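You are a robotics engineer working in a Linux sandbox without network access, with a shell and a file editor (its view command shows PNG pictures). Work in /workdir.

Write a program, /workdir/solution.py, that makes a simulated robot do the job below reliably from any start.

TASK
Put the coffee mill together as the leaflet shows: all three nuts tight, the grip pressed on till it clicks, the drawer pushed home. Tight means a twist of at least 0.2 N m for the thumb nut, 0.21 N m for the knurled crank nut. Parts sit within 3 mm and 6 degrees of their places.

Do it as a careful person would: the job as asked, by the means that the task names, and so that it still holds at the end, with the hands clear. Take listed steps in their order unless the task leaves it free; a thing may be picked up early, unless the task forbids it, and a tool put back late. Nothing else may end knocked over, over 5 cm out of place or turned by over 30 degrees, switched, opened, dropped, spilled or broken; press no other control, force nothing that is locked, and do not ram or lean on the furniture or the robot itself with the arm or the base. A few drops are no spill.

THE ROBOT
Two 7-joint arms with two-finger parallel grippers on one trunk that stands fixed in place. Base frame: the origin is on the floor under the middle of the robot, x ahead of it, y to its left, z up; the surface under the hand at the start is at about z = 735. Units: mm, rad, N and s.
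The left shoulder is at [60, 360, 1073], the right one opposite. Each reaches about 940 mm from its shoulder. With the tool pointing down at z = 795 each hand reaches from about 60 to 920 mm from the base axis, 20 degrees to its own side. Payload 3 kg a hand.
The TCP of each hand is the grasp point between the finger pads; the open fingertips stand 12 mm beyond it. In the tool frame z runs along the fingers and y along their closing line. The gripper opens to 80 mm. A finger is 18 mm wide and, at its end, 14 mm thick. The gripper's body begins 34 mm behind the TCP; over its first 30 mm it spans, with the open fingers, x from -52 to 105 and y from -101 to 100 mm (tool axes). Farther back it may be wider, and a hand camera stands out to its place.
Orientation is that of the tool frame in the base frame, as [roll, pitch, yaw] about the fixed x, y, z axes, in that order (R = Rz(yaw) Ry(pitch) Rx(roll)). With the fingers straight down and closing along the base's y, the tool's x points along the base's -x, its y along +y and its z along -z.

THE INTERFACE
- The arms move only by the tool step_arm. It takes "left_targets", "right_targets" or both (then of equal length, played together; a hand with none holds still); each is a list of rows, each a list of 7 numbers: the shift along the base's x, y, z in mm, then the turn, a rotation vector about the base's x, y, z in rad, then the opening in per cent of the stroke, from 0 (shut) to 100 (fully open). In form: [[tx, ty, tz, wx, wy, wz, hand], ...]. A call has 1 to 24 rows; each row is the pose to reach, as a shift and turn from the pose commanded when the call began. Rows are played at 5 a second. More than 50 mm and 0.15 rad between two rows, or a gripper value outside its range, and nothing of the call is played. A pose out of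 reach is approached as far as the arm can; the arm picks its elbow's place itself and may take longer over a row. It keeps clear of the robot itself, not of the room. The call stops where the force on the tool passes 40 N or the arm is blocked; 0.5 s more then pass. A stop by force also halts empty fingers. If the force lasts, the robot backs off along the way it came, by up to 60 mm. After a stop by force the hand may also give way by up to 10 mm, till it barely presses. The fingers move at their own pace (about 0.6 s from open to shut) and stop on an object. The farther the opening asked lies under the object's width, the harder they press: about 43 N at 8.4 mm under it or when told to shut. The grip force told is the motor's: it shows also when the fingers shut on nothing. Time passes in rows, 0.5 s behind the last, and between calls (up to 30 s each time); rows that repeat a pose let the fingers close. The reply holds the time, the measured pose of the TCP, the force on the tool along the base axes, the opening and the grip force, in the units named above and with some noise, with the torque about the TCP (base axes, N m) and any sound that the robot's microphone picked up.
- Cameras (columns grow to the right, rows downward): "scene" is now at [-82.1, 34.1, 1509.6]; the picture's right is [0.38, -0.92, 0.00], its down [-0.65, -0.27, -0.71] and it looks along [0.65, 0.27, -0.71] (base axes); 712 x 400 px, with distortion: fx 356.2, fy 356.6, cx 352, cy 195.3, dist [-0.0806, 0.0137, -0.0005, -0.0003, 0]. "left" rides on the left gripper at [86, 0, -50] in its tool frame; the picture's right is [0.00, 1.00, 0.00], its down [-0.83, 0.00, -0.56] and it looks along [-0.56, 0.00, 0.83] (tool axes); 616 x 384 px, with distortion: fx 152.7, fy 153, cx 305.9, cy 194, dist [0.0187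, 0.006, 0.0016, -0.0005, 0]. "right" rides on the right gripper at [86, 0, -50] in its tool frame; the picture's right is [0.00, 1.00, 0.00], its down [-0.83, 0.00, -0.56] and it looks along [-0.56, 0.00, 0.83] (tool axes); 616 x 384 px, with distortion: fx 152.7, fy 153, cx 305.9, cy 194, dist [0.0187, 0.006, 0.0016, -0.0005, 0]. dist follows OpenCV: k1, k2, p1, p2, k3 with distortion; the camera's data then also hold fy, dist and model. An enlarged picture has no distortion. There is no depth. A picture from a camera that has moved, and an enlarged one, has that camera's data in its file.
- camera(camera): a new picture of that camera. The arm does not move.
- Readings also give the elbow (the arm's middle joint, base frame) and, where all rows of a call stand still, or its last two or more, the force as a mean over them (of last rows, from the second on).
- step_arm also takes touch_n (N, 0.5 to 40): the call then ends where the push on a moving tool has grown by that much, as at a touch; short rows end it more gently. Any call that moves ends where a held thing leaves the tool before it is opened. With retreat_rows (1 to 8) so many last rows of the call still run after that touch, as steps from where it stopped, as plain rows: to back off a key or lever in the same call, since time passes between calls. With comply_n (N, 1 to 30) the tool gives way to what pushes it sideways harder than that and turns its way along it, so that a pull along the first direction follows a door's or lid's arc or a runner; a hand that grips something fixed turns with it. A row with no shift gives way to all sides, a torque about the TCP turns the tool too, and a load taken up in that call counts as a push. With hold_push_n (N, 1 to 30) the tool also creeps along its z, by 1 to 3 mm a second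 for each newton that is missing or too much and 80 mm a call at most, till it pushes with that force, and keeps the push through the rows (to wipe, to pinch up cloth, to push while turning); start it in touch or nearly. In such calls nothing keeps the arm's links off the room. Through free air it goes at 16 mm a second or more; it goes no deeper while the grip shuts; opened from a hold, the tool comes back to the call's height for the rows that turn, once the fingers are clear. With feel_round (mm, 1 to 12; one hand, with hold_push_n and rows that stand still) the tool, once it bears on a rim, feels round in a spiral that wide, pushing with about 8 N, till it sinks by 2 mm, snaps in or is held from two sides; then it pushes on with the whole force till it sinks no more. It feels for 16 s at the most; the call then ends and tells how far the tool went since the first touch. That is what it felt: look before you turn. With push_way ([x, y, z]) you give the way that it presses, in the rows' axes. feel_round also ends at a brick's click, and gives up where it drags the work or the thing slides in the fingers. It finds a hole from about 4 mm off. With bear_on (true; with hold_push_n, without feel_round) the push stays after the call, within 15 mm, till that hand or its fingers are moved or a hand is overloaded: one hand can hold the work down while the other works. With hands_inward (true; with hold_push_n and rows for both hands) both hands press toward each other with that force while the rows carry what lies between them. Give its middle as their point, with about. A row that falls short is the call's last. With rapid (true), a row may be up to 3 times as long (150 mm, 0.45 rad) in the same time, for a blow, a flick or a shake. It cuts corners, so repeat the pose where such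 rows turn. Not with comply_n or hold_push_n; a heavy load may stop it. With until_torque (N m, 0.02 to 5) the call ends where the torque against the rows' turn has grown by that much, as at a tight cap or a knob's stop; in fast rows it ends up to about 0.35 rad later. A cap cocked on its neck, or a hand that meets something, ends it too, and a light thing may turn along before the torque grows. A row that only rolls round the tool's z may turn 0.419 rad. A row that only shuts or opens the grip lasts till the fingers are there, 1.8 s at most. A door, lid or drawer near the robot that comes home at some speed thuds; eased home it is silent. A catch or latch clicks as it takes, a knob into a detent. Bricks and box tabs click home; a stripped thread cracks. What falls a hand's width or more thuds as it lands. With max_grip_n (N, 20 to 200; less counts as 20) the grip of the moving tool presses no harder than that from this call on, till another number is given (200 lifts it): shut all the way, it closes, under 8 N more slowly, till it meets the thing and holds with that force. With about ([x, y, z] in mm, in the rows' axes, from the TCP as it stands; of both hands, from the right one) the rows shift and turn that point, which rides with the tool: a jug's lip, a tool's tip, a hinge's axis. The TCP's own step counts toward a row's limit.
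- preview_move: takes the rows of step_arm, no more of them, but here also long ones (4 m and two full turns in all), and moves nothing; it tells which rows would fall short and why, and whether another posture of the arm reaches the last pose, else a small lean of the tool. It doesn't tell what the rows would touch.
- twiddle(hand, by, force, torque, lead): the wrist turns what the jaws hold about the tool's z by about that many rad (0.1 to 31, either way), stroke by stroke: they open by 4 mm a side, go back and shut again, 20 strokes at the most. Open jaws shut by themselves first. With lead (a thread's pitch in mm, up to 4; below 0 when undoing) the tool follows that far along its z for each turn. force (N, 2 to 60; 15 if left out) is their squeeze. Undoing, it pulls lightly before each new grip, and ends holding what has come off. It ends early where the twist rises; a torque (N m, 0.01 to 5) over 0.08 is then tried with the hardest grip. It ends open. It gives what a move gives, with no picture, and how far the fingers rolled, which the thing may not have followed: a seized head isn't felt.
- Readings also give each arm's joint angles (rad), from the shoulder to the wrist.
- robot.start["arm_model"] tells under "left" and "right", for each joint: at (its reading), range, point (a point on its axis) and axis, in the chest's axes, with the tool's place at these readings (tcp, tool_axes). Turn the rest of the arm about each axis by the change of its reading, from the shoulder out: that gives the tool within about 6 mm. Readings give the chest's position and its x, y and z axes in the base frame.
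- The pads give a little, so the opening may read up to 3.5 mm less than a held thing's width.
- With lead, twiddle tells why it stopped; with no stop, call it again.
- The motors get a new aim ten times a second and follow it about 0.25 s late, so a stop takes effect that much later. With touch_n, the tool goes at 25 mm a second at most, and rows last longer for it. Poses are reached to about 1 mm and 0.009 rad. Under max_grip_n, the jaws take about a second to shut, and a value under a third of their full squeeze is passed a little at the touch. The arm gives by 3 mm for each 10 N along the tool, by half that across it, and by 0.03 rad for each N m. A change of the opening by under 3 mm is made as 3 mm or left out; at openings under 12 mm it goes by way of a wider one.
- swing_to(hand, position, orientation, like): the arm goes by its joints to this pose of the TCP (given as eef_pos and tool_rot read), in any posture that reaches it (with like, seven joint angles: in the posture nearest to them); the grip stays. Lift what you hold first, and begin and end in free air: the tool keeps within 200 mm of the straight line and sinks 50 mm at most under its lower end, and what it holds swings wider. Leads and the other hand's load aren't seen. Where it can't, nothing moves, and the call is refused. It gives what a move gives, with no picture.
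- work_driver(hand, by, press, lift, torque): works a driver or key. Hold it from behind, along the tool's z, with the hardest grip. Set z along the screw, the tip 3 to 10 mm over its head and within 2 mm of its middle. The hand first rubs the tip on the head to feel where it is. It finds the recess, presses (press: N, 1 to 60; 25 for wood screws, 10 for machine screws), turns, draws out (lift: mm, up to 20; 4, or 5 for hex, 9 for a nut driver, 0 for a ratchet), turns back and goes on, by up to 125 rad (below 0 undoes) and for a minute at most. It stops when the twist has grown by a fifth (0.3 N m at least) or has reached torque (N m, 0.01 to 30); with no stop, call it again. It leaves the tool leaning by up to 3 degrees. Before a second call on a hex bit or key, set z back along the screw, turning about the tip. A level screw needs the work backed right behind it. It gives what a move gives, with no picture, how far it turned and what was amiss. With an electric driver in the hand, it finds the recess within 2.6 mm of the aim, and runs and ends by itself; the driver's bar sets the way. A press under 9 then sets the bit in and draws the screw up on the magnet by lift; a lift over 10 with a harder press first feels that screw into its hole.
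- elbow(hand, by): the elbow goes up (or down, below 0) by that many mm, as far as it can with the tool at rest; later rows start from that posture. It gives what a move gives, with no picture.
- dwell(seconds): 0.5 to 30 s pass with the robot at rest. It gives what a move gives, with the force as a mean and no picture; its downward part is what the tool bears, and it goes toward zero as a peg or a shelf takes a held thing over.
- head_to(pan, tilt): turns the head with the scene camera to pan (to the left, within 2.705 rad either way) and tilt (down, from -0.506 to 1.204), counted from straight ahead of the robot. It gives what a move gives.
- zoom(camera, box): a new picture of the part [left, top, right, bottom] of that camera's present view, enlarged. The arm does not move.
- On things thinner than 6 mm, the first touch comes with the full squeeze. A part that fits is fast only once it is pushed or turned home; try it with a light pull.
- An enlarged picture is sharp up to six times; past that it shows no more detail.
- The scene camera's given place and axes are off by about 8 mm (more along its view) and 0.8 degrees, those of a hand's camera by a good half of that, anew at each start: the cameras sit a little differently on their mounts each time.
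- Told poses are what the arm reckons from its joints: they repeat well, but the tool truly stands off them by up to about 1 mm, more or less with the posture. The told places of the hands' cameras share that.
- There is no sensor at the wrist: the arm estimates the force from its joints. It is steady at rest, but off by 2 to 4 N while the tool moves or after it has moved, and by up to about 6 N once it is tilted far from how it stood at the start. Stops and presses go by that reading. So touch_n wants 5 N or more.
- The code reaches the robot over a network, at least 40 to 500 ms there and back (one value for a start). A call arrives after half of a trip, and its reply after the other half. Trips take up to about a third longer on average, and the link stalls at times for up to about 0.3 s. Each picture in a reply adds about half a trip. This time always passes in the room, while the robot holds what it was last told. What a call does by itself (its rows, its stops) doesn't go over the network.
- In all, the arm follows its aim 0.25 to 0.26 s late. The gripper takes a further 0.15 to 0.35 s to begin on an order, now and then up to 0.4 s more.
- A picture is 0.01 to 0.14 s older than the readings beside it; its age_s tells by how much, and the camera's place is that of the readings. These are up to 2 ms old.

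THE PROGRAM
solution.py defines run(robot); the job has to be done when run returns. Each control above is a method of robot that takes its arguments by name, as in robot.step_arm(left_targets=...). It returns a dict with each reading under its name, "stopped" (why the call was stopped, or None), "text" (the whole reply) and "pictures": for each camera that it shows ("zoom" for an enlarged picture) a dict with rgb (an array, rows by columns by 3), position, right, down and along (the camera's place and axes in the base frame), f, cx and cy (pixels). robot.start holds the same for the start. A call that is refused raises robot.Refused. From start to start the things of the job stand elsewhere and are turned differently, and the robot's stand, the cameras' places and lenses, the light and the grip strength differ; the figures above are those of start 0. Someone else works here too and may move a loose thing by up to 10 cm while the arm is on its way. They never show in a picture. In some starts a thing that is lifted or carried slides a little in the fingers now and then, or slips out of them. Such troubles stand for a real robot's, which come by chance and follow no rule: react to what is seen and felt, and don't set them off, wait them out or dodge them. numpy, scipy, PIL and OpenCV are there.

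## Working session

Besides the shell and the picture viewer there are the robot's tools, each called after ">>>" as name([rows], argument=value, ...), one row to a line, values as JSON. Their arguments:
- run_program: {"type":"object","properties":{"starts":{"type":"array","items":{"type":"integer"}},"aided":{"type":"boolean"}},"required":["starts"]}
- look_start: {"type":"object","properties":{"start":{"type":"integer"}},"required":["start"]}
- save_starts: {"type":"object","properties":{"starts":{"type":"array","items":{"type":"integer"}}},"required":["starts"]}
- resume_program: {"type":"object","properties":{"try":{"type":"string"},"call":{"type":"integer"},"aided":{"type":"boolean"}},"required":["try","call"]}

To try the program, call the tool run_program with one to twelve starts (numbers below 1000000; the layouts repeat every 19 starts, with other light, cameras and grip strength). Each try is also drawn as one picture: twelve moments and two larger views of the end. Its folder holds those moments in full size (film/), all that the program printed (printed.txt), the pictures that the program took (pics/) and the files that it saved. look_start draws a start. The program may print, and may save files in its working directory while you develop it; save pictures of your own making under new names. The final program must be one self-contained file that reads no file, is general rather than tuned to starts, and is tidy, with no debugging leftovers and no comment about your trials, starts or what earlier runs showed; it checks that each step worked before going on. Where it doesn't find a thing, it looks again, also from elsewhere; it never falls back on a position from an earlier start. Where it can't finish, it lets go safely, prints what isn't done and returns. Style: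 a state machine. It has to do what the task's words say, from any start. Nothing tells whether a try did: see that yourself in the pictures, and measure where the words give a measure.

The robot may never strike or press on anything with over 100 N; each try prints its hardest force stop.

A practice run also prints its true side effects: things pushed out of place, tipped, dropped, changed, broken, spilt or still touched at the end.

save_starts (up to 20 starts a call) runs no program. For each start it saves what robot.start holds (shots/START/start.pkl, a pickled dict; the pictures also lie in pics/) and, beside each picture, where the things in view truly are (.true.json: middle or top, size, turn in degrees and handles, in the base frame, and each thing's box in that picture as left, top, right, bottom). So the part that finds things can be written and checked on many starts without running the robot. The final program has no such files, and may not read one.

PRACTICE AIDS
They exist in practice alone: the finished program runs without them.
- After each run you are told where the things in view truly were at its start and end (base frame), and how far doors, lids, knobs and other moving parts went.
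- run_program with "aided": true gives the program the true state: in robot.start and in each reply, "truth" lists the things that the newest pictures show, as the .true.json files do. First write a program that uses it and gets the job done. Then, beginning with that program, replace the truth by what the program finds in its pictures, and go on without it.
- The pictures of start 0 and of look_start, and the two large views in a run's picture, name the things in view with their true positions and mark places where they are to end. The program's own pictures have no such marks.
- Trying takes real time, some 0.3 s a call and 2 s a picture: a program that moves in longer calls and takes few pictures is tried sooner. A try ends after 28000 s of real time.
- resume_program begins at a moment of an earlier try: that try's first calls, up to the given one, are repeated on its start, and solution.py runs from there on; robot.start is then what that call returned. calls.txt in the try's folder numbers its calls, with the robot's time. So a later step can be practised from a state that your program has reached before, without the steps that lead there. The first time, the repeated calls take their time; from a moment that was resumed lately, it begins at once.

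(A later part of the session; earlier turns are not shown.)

```bash
cd /workdir && ls && wc -l src/*.py dev/*.py
```

```text
__pycache__
dev
log.sh
mk.sh
mont.py
pics
runs
shots
solution.py
src
src_old1
src_old2
src_old3
start0
   211 src/a_geom.py
    80 src/b_parts.py
   175 src/c_see.py
   231 src/c_zfind.py
   163 src/d_arm.py
    55 src/e_plan.py
    96 src/f_parts.py
   675 src/g_job.py
   172 src/h_states.py
    31 dev/aid.py
    24 dev/base.py
    39 dev/bundle.py
   108 dev/common.py
    25 dev/e1.py
    24 dev/e10.py
    52 dev/e11.py
    17 dev/e12.py
    53 dev/e13.py
    32 dev/e14.py
    18 dev/e15.py
    44 dev/e16.py
    19 dev/e17.py
    12 dev/e18.py
    11 dev/e19.py
    40 dev/e2.py
    39 dev/e3.py
    36 dev/e4.py
    13 dev/e5.py
    18 dev/e6.py
    18 dev/e7.py
    18 dev/e8.py
    18 dev/e9.py
   107 dev/eng.py
    80 dev/fitdims.py
    16 dev/geo.py
    10 dev/grid.py
    55 dev/lib0.py
    47 dev/meas.py
    20 dev/s1.py
    11 dev/t_case.py
     8 dev/t_case2.py
    20 dev/t_case3.py
    26 dev/t_crank.py
    16 dev/t_drawer.py
    23 dev/t_find.py
     9 dev/t_leaf.py
     6 dev/t_path.py
    14 dev/t_plan.py
    21 dev/t_plan2.py
    16 dev/t_plan3.py
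    25 dev/t_reg.py
     8 dev/t_show.py
    18 dev/t_tint.py
    32 dev/tri.py
  3155 total
```

```bash
cd /workdir && cat src/a_geom.py src/b_parts.py
```

```text
from contextlib import suppress
from enum import Enum, auto
from functools import cached_property
from itertools import product
from typing import NamedTuple

import numpy as np
import cv2
from numpy.linalg import inv
from scipy.spatial import cKDTree
from scipy.spatial.transform import Rotation

PI = np.pi


# ---------------------------------------------------------------- poses

def rot(vector):
    return Rotation.from_rotvec(vector).as_matrix()


def rotvec(matrix):
    return Rotation.from_matrix(matrix).as_rotvec()


def pose(place=(0, 0, 0), turn=None):
    T = np.eye(4)
    T[:3, 3] = place
    if turn is not None:
        T[:3, :3] = turn
    return T


def flat(x=0.0, y=0.0, z=0.0, yaw=0.0):
    return pose((x, y, z), rot((0, 0, yaw)))


def nudge(change):
    return pose(change[:3], rot(change[3:]))


def apply(T, points):
    return np.asarray(points) @ T[:3, :3].T + T[:3, 3]


def raised(T, height):
    return flat(z=height) @ T


def yaw_of(T):
    return np.arctan2(T[1, 0] - T[0, 1], T[0, 0] + T[1, 1])


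def tilt_of(T):
    return np.arccos(np.clip(T[2, 2], -1, 1))


def wrap(angle, period=2 * PI):
    return (angle + period / 2) % period - period / 2


def unit(v):
    return v / (np.linalg.norm(v, axis=-1, keepdims=True) + 1e-12)


DOWN = pose(turn=np.diag([-1.0, 1.0, -1.0]))


# ---------------------------------------------------------------- solids

def segment(a, b, gap):
    """Points along a straight edge, each with the edge's direction."""
    a, b = np.asarray(a, float), np.asarray(b, float)
    n = max(1, round(np.linalg.norm(b - a) / gap))
    along = (np.arange(n)[:, None] + 0.5) / n
    return np.hstack([a + along * (b - a), np.tile(unit(b - a), (n, 1))])


def carry(T, edges):
    return np.hstack([apply(T, edges[:, :3]), edges[:, 3:6] @ T[:3, :3].T])


class Box:
    """A box; a single number for an axis stands for plus and minus that."""

    def __init__(self, x, y, z):
        self.ends = np.array([(-a, a) if np.isscalar(a) else a for a in (x, y, z)], float).T

    def distance(self, P):
        d = np.maximum(self.ends[0] - P, P - self.ends[1])
        return np.maximum(np.maximum(d[..., 0], d[..., 1]), d[..., 2])

    def edges(self, eye, gap):
        found = []
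        for k in range(3):
            for i, j in ((0, 0), (0, 1), (1, 0), (1, 1)):
                ends = self.ends.copy()
                ends[:, k - 1], ends[:, k - 2] = ends[i, k - 1], ends[j, k - 2]
                found.append(segment(*ends, gap))
        return np.vstack(found)


class Turned:
    """A solid of revolution from (radius, height) corners; `smooth` lists the rounded ones."""

    def __init__(self, corners, smooth=()):
        self.r, self.z = np.array(corners, float).T
        self.smooth, wide = smooth, self.r.max()
        self.ends = np.array([(-wide, -wide, self.z[0]), (wide, wide, self.z[-1])])

    def distance(self, P):
        z = P[..., 2]
        radius = np.interp(z, self.z + 1e-6 * np.arange(len(self.z)), self.r)
        return np.maximum(np.hypot(P[..., 0], P[..., 1]) - radius,
                          np.maximum(self.z[0] - z, z - self.z[-1]))

    def edges(self, eye, gap):
        far, side = max(np.hypot(eye[0], eye[1]), 1e-6), np.arctan2(eye[1], eye[0])
        r, z = np.r_[0, self.r, 0], np.r_[self.z[0], self.z, self.z[-1]]
        outward, upward = np.diff(z), -np.diff(r)
        found = []
        for i in range(1, len(r) - 1):
            n = max(10, int(2 * PI * r[i] / gap))
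            a = (np.arange(n) + 0.5) * 2 * PI / n
            if i - 1 in self.smooth:
                facing = [outward[k] * (far * np.cos(a - side) - r[i]) + upward[k] * (eye[2] - z[i]) > 0
                          for k in (i - 1, i)]
                a = a[facing[0] != facing[1]]
            c, s = np.cos(a), np.sin(a)
            found.append(np.c_[r[i] * c, r[i] * s, z[i] + 0 * c, -s, c, 0 * c])
            graze = (r[i] - upward[i] * (eye[2] - z[i]) / outward[i]) / far if outward[i] > 0 else 1
            if abs(graze) < 1:
                for b in (side - np.arccos(graze), side + np.arccos(graze)):
                    found.append(segment(*[(r[j] * np.cos(b), r[j] * np.sin(b), z[j]) for j in (i, i + 1)], gap))
        return np.vstack(found)


class Placed:
    """A solid at a pose."""

    def __init__(self, solid, at):
        self.solid, self.at, self.back = solid, at, inv(at)
        points = apply(at, corners_of(solid))
        self.ends = np.array([points.min(0), points.max(0)])

    def distance(self, P):
        return self.solid.distance(apply(self.back, P))

    def edges(self, eye, gap):
        return carry(self.at, self.solid.edges(apply(self.back, eye), gap))


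def corners_of(solid):
    return np.array(list(product(*solid.ends.T)))


def rod(radius, bottom, top):
    return Turned([(radius, bottom), (radius, top)])


class Solid:
    """A union of pieces with holes cut into it."""

    def __init__(self, *pieces, holes=()):
        self.pieces, self.holes = pieces, holes
        corners = np.vstack([piece.ends for piece in pieces])
        self.ends = np.array([corners.min(0), corners.max(0)])
        self.mesh = max(4, np.ptp(self.ends, axis=0).max() / 40)

    def distance(self, P):
        d = np.min([piece.distance(P) for piece in self.pieces], 0)
        for hole in self.holes:
            d = np.maximum(d, -hole.distance(P))
        return d

    def edges(self, eye, gap):
        """The creases and outlines that lie on the solid's surface."""
        found = []
        ring = np.arange(8)[:, None] * PI / 4 + 0.1
        for piece in (*self.pieces, *self.holes):
            E = piece.edges(eye, gap)
            u = unit(np.cross(E[:, 3:], (0.3, 0.5, 0.8)))[:, None]
            v = np.cross(E[:, None, 3:], u)
            inside = (self.distance(E[:, None, :3] + 0.2 * (u * np.cos(ring) + v * np.sin(ring))) < 0).sum(1)
            flush = (inside == 4) & (isinstance(piece, Box) or piece in self.holes)
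            found.append(E[(inside > 0) & (inside < 8) & ~flush])
        return np.vstack(found)

    def hides(self, P, eye):
        """Which points lie behind the solid, seen from the eye."""
        steps = np.r_[np.arange(0.5, 6, 0.5), np.arange(6, 40, 1.2), np.arange(40, 190, 2.5)]
        rays = P[:, None] + unit(eye - P)[:, None] * steps[:, None]
        blocked = ((rays > self.ends[0]) & (rays < self.ends[1])).all(2)
        blocked &= steps < np.linalg.norm(eye - P, axis=1)[:, None]
        blocked[blocked] = self.distance(rays[blocked]) < -0.1
        return blocked.any(1)

    def outline(self, eye, gap):
        E = self.edges(eye, gap)
        return E[~self.hides(E[:, :3], eye)]

    @cached_property
    def skin(self):
        """Points all over the surface."""
        gap = self.mesh
        P = np.stack(np.meshgrid(*[np.arange(low - 1, high + gap, gap) for low, high in self.ends.T]), -1).reshape(-1, 3)
        P = P[abs(self.distance(P)) < 0.6 * gap]
        for _ in range(3):
            slope = np.stack([self.distance(P + step) - self.distance(P - step) for step in 0.01 * np.eye(3)], -1)
            P = P - self.distance(P)[:, None] * unit(slope)
        return P[abs(self.distance(P)) < 0.5]


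# ---------------------------------------------------------------- the mill's parts (mm, origin in the foot)

TABLE = 734.5
FLOOR, WALL, DECK, SHOULDER, POST_X, CRANK_ARM, BLOCK = 12.7, 53.7, 80.5, 126.7, 60.0, 81.7, 14.0


class Card(Solid):
    """The leaflet: a tent card that is known by its rim and the lines of its printed grid."""

    SLOPE = np.array([0, 0.438, 0.899])

    def __init__(self):
        super().__init__(*[Box(212, (14 * k, 195 - 4.5 * k), (29 * k, 29 * k + 29)) for k in range(10)])

    def outline(self, eye, gap):
        lines = [((-201, v), (201, v)) for v in (10, 98, 184, 271)] + [((-210, 0), (210, 0))]
        lines += [((u, 10), (u, 271)) for u in (-210, -201, -100.5, 0, 100.5, 201, 210)]
        return np.vstack([segment(*[(u, 0, 0) + v * self.SLOPE for u, v in line], 2 * gap) for line in lines])


SHAPES = dict(
    case=Solid(
        Solid(Box(78.8, 64.8, (0, FLOOR)), Box(65.9, WALL, (FLOOR, 52.4)), Box(73.9, 57.8, (52.4, DECK)),
              *[Placed(Turned([(6.4, DECK), (6.4, SHOULDER), (3, SHOULDER), (3, 146.3), (2, 147.3)]), flat(x))
                for x in (-POST_X, POST_X)],
              holes=[Box(29.6, (-WALL, 41), (FLOOR, 52.4)), Box(28.5, 4.6, (66, DECK)),
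                     Turned([(16.5, 52.4), (16.5, 66), (21.6, 66), (21.6, DECK)])]),
        Solid(Box(20, 8.4, (54, 62.3)), holes=[rod(4.6, 54, 62.3)])),
    ring=Solid(rod(21, 0, 27), Box(27.6, 3.6, (0, 13)), holes=[Turned([(14.5, 0), (17.2, 27)])]),
    spindle=Solid(Turned([(4, -8), (4, 0), (13.3, 0), (7.1, 27), (6, 27), (6, 93.6)]),
                  Box(3.4, 3.4, (93.6, 105)), Turned([(3, 105), (3, 117.2), (2, 118.2)])),
    leaflet=Card(),
    block=Solid(Box(35, 35, (0, BLOCK))),
    hopper=Solid(Turned([(29.4, 0), (29.4, 2), (24.8, 2), (24.8, 14.7), (37.2, 24), (42.85, 33), (44.85, 45)], smooth=(4, 5)),
                 holes=[Turned([(21.8, 0), (21.8, 15.4), (33.7, 24), (40.1, 33), (42.9, 45)], smooth=(2, 3))]),
    bridge=Solid(Box(71, 10.8, (0, 10)), rod(9.8, 10, 10.4),
                 holes=[rod(6.5, 0, 10.4), *[Placed(rod(4.1, 0, 10), flat(x)) for x in (-POST_X, POST_X)]]),
    thumb=Solid(Turned([(7.5, 0), (7.5, 5.1), (13.3, 5.1), (13.3, 14), (12.3, 15)]), holes=[rod(3.3, 0, 15)]),
    crank=Solid(Box(10.9, 10.9, (0, 11.9)), Box((10.9, 90.2), 6.55, (0, 8.8)),
                Placed(Turned([(4, 8.8), (4, 25.8), (2.8, 27)]), flat(CRANK_ARM)), holes=[Box(4.2, 4.2, (0, 11.9))]),
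    knurled=Solid(Turned([(8.7, 0), (8.7, 5.2), (14.6, 5.2), (14.6, 15.6), (13.6, 16.7), (7, 19.8), (1, 20)], smooth=(3, 4, 5, 6))),
    grip=Solid(Turned([(10.5, 0), (10.5, 7.9), (15.3, 17), (15.55, 24.6), (14.5, 29.6), (10.6, 32.5), (4, 34.2)],
                      smooth=(1, 2, 3, 4, 5, 6))),
    drawer=Solid(Box(28.3, (0, 91.4), (0, 37.5)), Box(32.7, (-8.4, 0), (0.5, 38.6)),
                 Placed(Turned([(5, 8.4), (5, 15.6), (9.5, 19.5), (9.5, 26.4), (8, 28.6)]),
                        pose((0, 0, 20.6), rot((PI / 2, 0, 0)))),
                 holes=[Box(25.4, (3.1, 88), (2.6, 37.5))]))


def hand_shape(opening):
    """The gripper in its tool frame."""
    half = opening / 2
    fingers = [Box(width, sorted((side * (half + near), side * (half + far))), z)
               for side in (-1, 1)
               for width, near, far, z in ((9, 0, 14.5, (-5.5, 12)), (10, 7, 20, (-14, -5.5)),
                                           (10.5, 12, 26.5, (-24, -14)), (10.5, 8, 26.5, (-34, -24)))]
    return Solid(*fingers, Box(21, 102, (-60, -34)), Box(31, 104, (-105, -60)), Box((-52, -21), 16, (-80, -37)),
                 Box((68, 106), 15, (-78, -37)), Box((21, 70), 9, (-105, -62)), Box(46, 104, (-160, -98)))


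SHAPES["helper"] = hand_shape(0)
SHAPES["stand"] = Solid(SHAPES["block"], Placed(SHAPES["spindle"], flat(z=BLOCK)))


def pad_edges(opening):
    """The crisp edges of both finger pads that the hand's camera sees."""
    x, top, mid, groove, deep = 8.8, -5.4, 3.38, 2.19, 1.57
    rim = [(x, 7, top), (x, 0, top), (groove, 0, top), (0, deep, top), (-groove, 0, top), (-x, 0, top), (-x, 7, top)]
    lines = list(zip(rim, rim[1:])) + [
        ((x, deep, mid), (x, 0, mid + groove)), ((x, deep, mid), (x, 0, mid - groove)),
        ((6.89, 0.5, 11.3), (6.89, 8, 11.3)), ((-x, 0, top), (-x, 0, mid - groove)),
        ((x, 9.51, top + 1), (x, 9.51, 9)), ((x, 14.23, top + 1), (x, 14.23, 9))]
    found = []
    for side in (-1, 1):
        for line in lines:
            a, b = (np.array(line) + (0, opening / 2, 0)) * (1, side, 1)
            found.append(segment(a + 0.3 * unit(b - a), b - 0.3 * unit(b - a), 0.5))
    return np.vstack(found)
```

```bash
cd /workdir && cat src/c_see.py
```

```text
# ---------------------------------------------------------------- seeing

class View:
    """A picture with its camera's pose; `blinds` are (solid, pose) pairs that may hide things."""

    def __init__(self, picture, camera=None, blinds=()):
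        self.f = np.array([picture["f"], picture.get("fy", picture["f"])])
        self.centre = np.array([picture["cx"], picture["cy"]])
        self.dist = np.array(picture.get("dist", np.zeros(5)), float)
        self.rgb = picture["rgb"]
        self.size = np.array(self.rgb.shape[1::-1])
        self.T = camera_pose(picture) if camera is None else camera
        self.blinds = list(blinds)
        self.image = cv2.GaussianBlur(self.rgb.astype(np.float32), (0, 0), 0.7)
        self.fields, self.mask, self.masked = {}, np.ones(self.rgb.shape[:2], np.uint8), 0

    @property
    def matrix(self):
        return np.array([(self.f[0], 0, self.centre[0]), (0, self.f[1], self.centre[1]), (0, 0, 1)]) @ inv(self.T)[:3]

    def project(self, P):
        q = apply(self.matrix, P)
        return q[..., :2] / np.maximum(q[..., 2:], 1e-3)

    def scale(self, point):
        """Pixels for each mm at a point."""
        return self.f[0] / max(apply(inv(self.T), point)[2], 1.0)

    def inside(self, pixels, margin=3):
        return ((pixels > margin) & (pixels < self.size - 1 - margin)).all(-1)

    def across(self, edges):
        """Pixels of edge points and the unit normals there."""
        pixels = self.project(edges[:, :3])
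        along = unit(self.project(edges[:, :3] + 0.1 * edges[:, 3:]) - pixels)
        return pixels, np.c_[along[:, 1], -along[:, 0]]

    def outline(self, shape, T, gap):
        eye = self.T[:3, 3]
        E = shape.outline(apply(inv(T), eye), gap)
        P = apply(T, E[:, :3])
        keep = self.inside(self.project(P))
        for solid, place in self.blinds:
            keep[keep] = ~solid.hides(apply(inv(place), P[keep]), apply(inv(place), eye))
        return E[keep]

    def unhidden(self):
        """Ones for the pixels that no blind covers."""
        for solid, place in self.blinds[self.masked:]:
            pixels = self.project(apply(place, solid.skin))
            dots = np.ones_like(self.mask)
            dots[tuple(pixels[self.inside(pixels, 0)].astype(int).T[::-1])] = 0
            size = min(int(solid.mesh * self.scale(apply(place, solid.ends.mean(0)))) + 2, 40)
            self.mask &= cv2.erode(dots, np.ones((size, size)))
        self.masked = len(self.blinds)
        return self.mask

    def seek(self, pixels, normals, reach):
        """How far along its normal the best image edge lies from each pixel, and its contrast."""
        d = np.arange(-reach - 1, reach + 1.01, 0.5)
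        along = np.c_[-normals[:, 1], normals[:, 0]]
        line = (pixels[:, None] + normals[:, None] * d[:, None])
        strip = np.mean([sample(self.image, line + k * along[:, None], cv2.INTER_CUBIC) for k in (-2, 0, 2)], 0)
        slope = np.linalg.norm(strip[:, 2:] - strip[:, :-2], axis=2)
        a, b, c = slope[:, :-2], slope[:, 1:-1], slope[:, 2:]
        peak = (b > a) & (b >= c) & (b > 3)
        offset = d[2:-2] + 0.25 * (a - c) / np.minimum(a - 2 * b + c, -1e-6) * peak
        best = (peak * b / (b + 15) * np.exp(-0.5 * (offset / (0.6 * reach)) ** 2)).argmax(1)
        each = np.arange(len(best))
        return offset[each, best], (b * peak)[each, best]

    def field(self, blur):
        blur = 2.0 ** (round(2 * np.log2(max(blur, 0.7))) / 2)
        if blur not in self.fields:
            self.fields[blur] = edge_field(self.rgb, blur)
        return self.fields[blur]


def edge_field(image, blur):
    """Edge strength (0 to 1) times the cosine and sine of twice the edge normal's angle."""
    soft = cv2.GaussianBlur(image.astype(np.float32), (0, 0), max(0.7, blur / 2))
    gx, gy = (cv2.Sobel(soft, cv2.CV_32F, *d, scale=max(1, blur / 1.4) / 8) for d in ((1, 0), (0, 1)))
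    xx, yy, xy = (gx * gx).sum(2), (gy * gy).sum(2), (gx * gy).sum(2)
    return cv2.GaussianBlur(np.dstack([xx - yy, 2 * xy]) / (xx + yy + 40)[..., None], (0, 0), blur / 2)


def doubled(normals):
    return np.c_[normals[:, 0] ** 2 - normals[:, 1] ** 2, 2 * normals[:, 0] * normals[:, 1]].astype(np.float32)


def camera_pose(picture):
    u, _, v = np.linalg.svd(np.array([picture["right"], picture["down"], picture["along"]]).T)
    return pose(picture["position"], u @ v)


def sample(image, pixels, how=cv2.INTER_LINEAR):
    pixels = pixels.astype(np.float32)
    return cv2.remap(image, pixels[..., 0], pixels[..., 1], how, borderMode=cv2.BORDER_CONSTANT)


def agreement(view, edges, shifts, blur):
    """For each shift of the edges, the sum of their agreement with the picture's edges."""
    seen = sample(view.field(blur), view.project(edges[None, :, :3] + shifts[:, None]))
    return np.einsum("spk,pk->s", seen, doubled(view.across(edges)[1]))


def snap(outline, T, views, spread, reaches, pivot=None):
    """Moves pose T till the edges from outline(view, T) lie on the pictures' edges.

    `spread` is how far each of the six degrees of freedom may be off, about the frame `pivot`.
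    Returns the pose and the share of the edge points that met an edge.
    """
    pivot = T if pivot is None else pivot
    start, back, x = T, inv(pivot), np.zeros(6)
    tiny = np.diag([1e-2] * 3 + [1e-4] * 3)
    prior = np.diag(np.asarray(spread, float) ** -2)

    def placed(change):
        return pivot @ nudge(change) @ back @ start

    for k, reach in enumerate(reaches):
        if k in (0, 2):
            outlines = [outline(view, placed(x)) for view in views]
        rows, gaps, weights = [], [], []
        for view, E in zip(views, outlines):
            if len(E):
                pixels, normals = view.across(carry(placed(x), E))
                offset, contrast = view.seek(pixels, normals, reach)
                rows.append(np.array([((view.project(apply(placed(x + d), E[:, :3])) - pixels) * normals).sum(1) / d.sum()
                                      for d in tiny]).T)
                gaps.append(offset)
                weights.append(contrast / (contrast + 8))
        if not rows:
            return start, 0.0
        J, gap, weight = np.vstack(rows), np.concatenate(gaps), np.concatenate(weights)
        change = np.zeros(6)
        for soft in np.geomspace(reach, max(0.7, reach / 4), 8):
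            w = weight / (1 + ((gap - J @ change) / soft) ** 2) ** 2 / 4
            change = np.linalg.solve(J.T @ (J * w[:, None]) + prior, J.T @ (w * gap) - prior @ x)
        x = x + change
    met = (abs(gap - J @ change) < 1.2) & (weight > 0.35)
    return placed(x), float(met.mean())


def refine(shape, T, views, spread, pivot=None, reaches=(8, 5, 4, 3, 2.5)):
    def outline(view, place):
        return view.outline(shape, place, max(0.5, 4.5 / view.scale(place[:3, 3])))
    return snap(outline, T, views, spread, reaches, pivot)


def search(shape, T, views, axes, span, grain, turns=(np.eye(4),)):
    """For each pose turn @ T its best shift by up to `span` along two axes; the best come first."""
    steps = np.arange(-span, span + grain / 2, grain)
    shifts = np.stack(np.meshgrid(steps, steps), -1).reshape(-1, 2) @ np.asarray(axes, float)
    found = []
    for turn in turns:
        place, total, count = turn @ T, np.zeros(len(shifts)), 0
        for view in views:
            E = carry(place, view.outline(shape, place, 2.5 * grain))
            if len(E):
                total += agreement(view, E, shifts, grain * view.scale(place[:3, 3]))
                count += len(E)
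        found.append((total.max() / (count + 5), pose(shifts[total.argmax()]) @ place))
    return [place for _, place in sorted(found, key=lambda pair: -pair[0])]


def best_fit(shape, starts, views, spread, pivot=None):
    return max((refine(shape, T, views, spread, pivot) for T in starts), key=lambda fit: fit[1])


def about(T, vector):
    """A turn by a rotation vector given in frame T, about its origin."""
    return T @ pose(turn=rot(vector)) @ inv(T)
```

```bash
cd /workdir && cat src/c_zfind.py
```

```text
# ---------------------------------------------------------------- finding things on the table

# The heights of each thing's level edges, and the angle after which it looks the same again.
LEVELS = dict(leaflet=(0, 88), case=(DECK,), drawer=(37.5,), hopper=(45,), bridge=(10,), stand=(BLOCK,),
              crank=(10,), ring=(27,), thumb=(BLOCK,), grip=(24.6,), knurled=(16,))
PERIODS = dict(leaflet=2 * PI, case=PI, drawer=2 * PI, bridge=PI, stand=PI / 2, crank=2 * PI, ring=PI, spindle=PI / 2)
# Bounds on how much lighter, redder and yellower than the table round it a small part looks (logarithms).
TINTS = dict(thumb=((-1.4, -0.15, 0.02), (0.3, 0.24, 3)), knurled=((-5, -1, -1), (-0.4, 0.1, 0.18)),
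             grip=((-1.3, 0.08, 0.18), (-0.1, 0.6, 0.8)), ring=((-5, -1, -1), (-0.2, 0.2, 0.25)))
# The tilt at which a round part lies on its side.
LYING = dict(ring=PI / 2, spindle=1.65, hopper=1.19, thumb=PI / 2, knurled=PI / 2, grip=PI / 2)
ON_TABLE = (5, 5, 0.5, 0.003, 0.003, 0.1)
TIPPED = (5, 5, 0.7, 0.04, 0.04, 0.1)
XY = np.eye(3)[:2]


def kind_of(name):
    return name.rstrip("12")


def tipped(T):
    return tilt_of(T) > 0.3


def grounded(shape, T, level=0.0):
    return raised(T, level - apply(T, shape.skin)[:, 2].min())


def middle_of(shape, T):
    return apply(T, shape.ends.mean(0))


def spins(kind, T):
    """The turns to try for a part whose round body does not show its heading."""
    return [about(T, (0, 0, a)) for a in np.arange(0, PERIODS[kind] if kind in ("ring", "spindle") else 0.01, 0.1)]


def settle(shape, T, views, reaches=(8, 5, 4, 3, 2.5)):
    """Refines the pose of a thing that rests on something level."""
    return refine(shape, T, views, TIPPED if tipped(T) else ON_TABLE, pose(middle_of(shape, T)), reaches)


class Chart:
    """Pictures laid together on level planes over a rectangle of the table; `stations` groups them by viewpoint."""

    CELL = 2.0

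    def __init__(self, stations, low, high):
        self.stations, self.views, self.fields = stations, sum(stations, []), {}
        self.cells = np.dstack(np.meshgrid(*[np.arange(a, b, self.CELL) for a, b in zip(low, high)], [TABLE]))
        self.allowed = np.ones(self.cells.shape[:2], bool)

    def table_top(self):
        """The corners of the largest plain area, which is the table's top."""
        seen = np.any([view.inside(view.project(self.cells), 12) for view in self.views], 0)
        plain = (np.linalg.norm(self.field(0), axis=2) < 0.35) & seen
        _, labels, sizes, _ = cv2.connectedComponentsWithStats(cv2.erode(plain.astype(np.uint8), np.ones((5, 5))))
        return cv2.convexHull(self.cells[labels == 1 + sizes[1:, -1].argmax()][:, :2].astype(np.float32))[:, 0]

    def explain(self, shape, T):
        """Takes a known thing out of the pictures, and its place out of the search."""
        self.fields = {}
        self.allowed &= inside_by(cv2.convexHull(apply(T, shape.skin)[:, :2].astype(np.float32))[:, 0], self.cells) < -5
        for view in self.views:
            view.blinds.append((shape, T))

    def field(self, level):
        if level not in self.fields:
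            size = 2 * np.array(self.cells.shape[1::-1])
            total, count = np.zeros((*size[::-1], 2), np.float32), np.full((*size[::-1], 1), 1e-3, np.float32)
            corner = self.cells[0, 0] + (-self.CELL / 4, -self.CELL / 4, level)
            plane = np.array([(self.CELL / 2, 0, 0, 0), (0, self.CELL / 2, 0, 0), (*corner, 1)]).T
            for view in self.views:
                image = cv2.warpPerspective(np.dstack([view.rgb, view.unhidden()]), view.matrix @ plane, size,
                                            flags=cv2.INTER_LINEAR | cv2.WARP_INVERSE_MAP)
                seen = cv2.erode(image[..., 3], np.ones((9, 9)))
                x, y, w, h = cv2.boundingRect(seen)
                part = np.s_[y:y + h, x:x + w]
                if w:
                    total[part] += edge_field(image[part][..., :3], 1.4) * seen[part][..., None]
                    count[part] += seen[part][..., None]
            self.fields[level] = cv2.resize(cv2.GaussianBlur(total / count, (0, 0), 1.2), size // 2, interpolation=cv2.INTER_AREA)
        return self.fields[level]

    def match(self, edges, level):
        """For each cell, how well the edges at one level of a part that stands there agree with the pictures."""
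        edges = edges[abs(edges[:, 2] - level) < 2.3]
        spots = np.round(edges[:, :2] / self.CELL).astype(int)
        half = abs(spots).max(0)
        stencil = np.zeros((*(2 * half[::-1] + 1), 2), np.float32)
        np.add.at(stencil, tuple((spots + half).T[::-1]), -doubled(edges[:, 3:5]) / len(edges))
        return sum(cv2.filter2D(self.field(level)[..., k], -1, stencil[..., k], borderType=cv2.BORDER_CONSTANT) for k in (0, 1))

    def peaks(self, score, apart, count):
        score, found = np.where(self.allowed, score, 0), []
        while len(found) < count and score.max() > 0:
            found.append(np.unravel_index(score.argmax(), score.shape))
            score[np.linalg.norm(self.cells - self.cells[found[-1]], axis=2) < apart] = 0
        return found

    def clutter(self, count):
        """The places with the most edges that no known thing explains."""
        density = cv2.GaussianBlur(np.linalg.norm(self.field(8), axis=2) * self.allowed, (0, 0), 5)
        return [self.cells[at] for at in self.peaks(density - 0.07, 35, count)]

    def guesses(self, kind, count):
        """The likeliest poses of an upright thing."""
        shape = SHAPES[kind]
        edges = shape.outline(np.array([0, 0, 1e4]), 1.0)
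        edges = edges[abs(edges[:, 5]) < 0.1]
        yaws = np.arange(0, 1e-3 if kind == "ring" else PERIODS.get(kind, 1e-3), 3.6 / abs(shape.ends[:, :2]).max())
        best, turn = np.zeros((2, *self.allowed.shape))
        for yaw in yaws[np.sin(yaws) < -0.6] if kind == "leaflet" else yaws:
            score = np.prod([self.match(carry(flat(yaw=yaw), edges), level).clip(0) for level in LEVELS[kind]], 0)
            turn, best = np.where(score > best, yaw, turn), np.maximum(best, score)
        found = [flat(*self.cells[at], turn[at]) for at in self.peaks(best, min(6 + 0.6 * shape.ends[1, 0], 30), count)]
        return found + [flat(*spot) for spot in self.clutter(count)] if kind in ("grip", "knurled", "thumb") else found

    def fit(self, kind, T):
        """The likeness and the pose of an upright thing near a guess, from the station that shows it best."""
        shape, fits = SHAPES[kind], [(0.0, T)]
        turns = spins(kind, T)
        if kind == "leaflet":
            T = search(shape, T, self.views, T[:3, :2].T * [[1], [0.1]], 110, 3)[0]
        for station in self.stations:
            views = [view for view in station if view.inside(view.project(apply(T, shape.skin))).mean() > 0.1]
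            if views:
                found = settle(shape, search(shape, T, views, XY, 8, 1, turns)[0], views, (4, 3, 2.5))[0]
                fits.append((likeness(shape, found, views) * tinted(kind, found, views), found))
        return max(fits, key=lambda fit: fit[0])

    def find(self, names, count):
        """The names and poses of upright things; the best fits take their places first."""
        names, found = list(names), []
        fits = [(*self.fit(kind, T), kind) for kind in dict.fromkeys(map(kind_of, names)) for T in self.guesses(kind, count)]
        for score, T, kind in sorted(fits, key=lambda fit: -fit[0]):
            name = next((name for name in names if kind_of(name) == kind), None)
            free = self.allowed.flat[np.linalg.norm(self.cells - middle_of(SHAPES[kind], T), axis=2).argmin()]
            if name and free and score > (0.33 if kind == "leaflet" else 0.5):
                note(f"find {kind} {score:.2f} True", T)
                names.remove(name)
                found.append((name, T))
                self.explain(SHAPES[kind], T)
        return found


def likeness(shape, T, views):
    """The mean agreement of a thing's outline with the pictures' edges; a mere glimpse counts for less."""
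    total, count = 0, len(shape.outline(apply(inv(T), views[0].T[:3, 3]), 2.0))
    seen = 0
    for view in views:
        E = view.outline(shape, T, 2.0)
        if len(E):
            total, seen = total + agreement(view, carry(T, E), np.zeros((1, 3)), 1)[0], seen + len(E)
    return total / max(seen, 0.7 * count)


def resting_poses(kind):
    """The ways in which a part may rest, with its middle over the origin."""
    shape, turns = SHAPES[kind], [np.eye(3)]
    if kind in LYING:
        rolls = PI / 2 + np.linspace(-0.7, 0.7, 5) if kind == "ring" else [0]
        turns += [rot((0, LYING[kind], 0)) @ rot((0, 0, roll)) for roll in rolls] + [rot((PI, 0, 0))] * (kind != "spindle")
    poses = [grounded(shape, pose(turn=turn) @ pose(-shape.ends.mean(0))) for turn in turns]
    return [flat(z=BLOCK)] + poses[1:] if kind == "spindle" else poses


def recognise(kind, spot, views, span, grain):
    """The likeness and the pose of a part that rests near a spot in whatever way."""
    shape, fits = SHAPES[kind], []
    views = [view for view in views if view.inside(view.project(spot), -20)]
    for rest in resting_poses(kind) if views else ():
        period = 2 * PI if abs(rest[2, 2]) < 0.9 else PERIODS.get(kind, 1e-3)
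        step = min(1.5 * grain / abs(apply(rest, shape.skin)[:, :2]).max(), 0.2)
        turns = [about(flat(*spot), (0, 0, yaw)) for yaw in np.arange(0, period, step)]
        for start in search(shape, flat(*spot) @ rest, views, XY, span, grain, turns)[:2]:
            T = settle(shape, start, views)[0]
            fits.append((likeness(shape, T, views) * tinted(kind, T, views), T))
            note(f"recognise {kind} {fits[-1][0]:.2f} {likeness(shape, T, views):.2f} {tint(kind, T, views)} lean {np.degrees(tilt_of(T)):.0f}", T)
    return max(fits, key=lambda fit: fit[0], default=(0, None))


def facing(case, views):
    """The case's pose, turned round if its label and the drawer's opening prove to lie on its other side."""
    lines = [((x, -WALL, 15), (x, -WALL, 47)) for x in (-29.6, 29.6)] + [((x, -WALL, FLOOR), (x, -30, FLOOR)) for x in (-29.6, 29.6)]
    lines += [((-30, -57.8, z), (30, -57.8, z)) for z in (60, 73)] + [((x, -57.8, 60), (x, -57.8, 73)) for x in (-30, 30)]
    marks = np.vstack([segment(*line, 1.5) for line in lines])
    votes = []
    for T in (case, case @ flat(yaw=PI)):
        votes.append(0)
        for view in views:
            eye = apply(inv(T), view.T[:3, 3])
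            E = carry(T, marks[~SHAPES["case"].hides(marks[:, :3] - (0, 0.3, 0), eye)])
            E = E[view.inside(view.project(E[:, :3]))]
            square = -unit(eye - (0, -WALL, 45))[1]
            if len(E) and square > 0.15:
                votes[-1] += square * (agreement(view, E, np.zeros((1, 3)), 1)[0] - 0.2 * len(E))
    return case if votes[0] > votes[1] else case @ flat(yaw=PI)


def colour(P, views):
    """The median colour of the pictures at these points, as logarithms of lightness, redness and yellowness."""
    pixels = np.vstack([np.ones((1, 3))] + [sample(view.image, view.project(P)[None])[0][view.inside(view.project(P))] for view in views])
    red, green, blue = np.log(pixels + 5).T
    return np.median([(red + green + blue) / 3, red - green, green - blue], 1)


def tint(kind, T, views):
    shape = SHAPES[kind]
    middle = middle_of(shape, T)
    ring = [(*middle[:2] + 42 * rot((0, 0, a))[0, :2], apply(T, shape.skin)[:, 2].min()) for a in np.arange(0, 2 * PI, 0.1)]
    return colour(middle + 0.8 * (apply(T, shape.skin) - middle), views) - colour(np.array(ring), views)


def tinted(kind, T, views):
    """Whether what lies at a pose has the colour of that part."""
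    if kind not in TINTS:
        return True
    low, high = TINTS[kind]
    found = tint(kind, T, views)
    return bool((found > low).all() and (found < high).all())


def inside_by(corners, P):
    """How far points lie inside a convex polygon."""
    along = unit(np.roll(corners, -1, 0) - corners)
    inward = np.c_[-along[:, 1], along[:, 0]]
    inward *= np.sign(((corners.mean(0) - corners) * inward).sum(1))[:, None]
    return (P[..., :2] @ inward.T - (corners * inward).sum(1)).min(-1)
```

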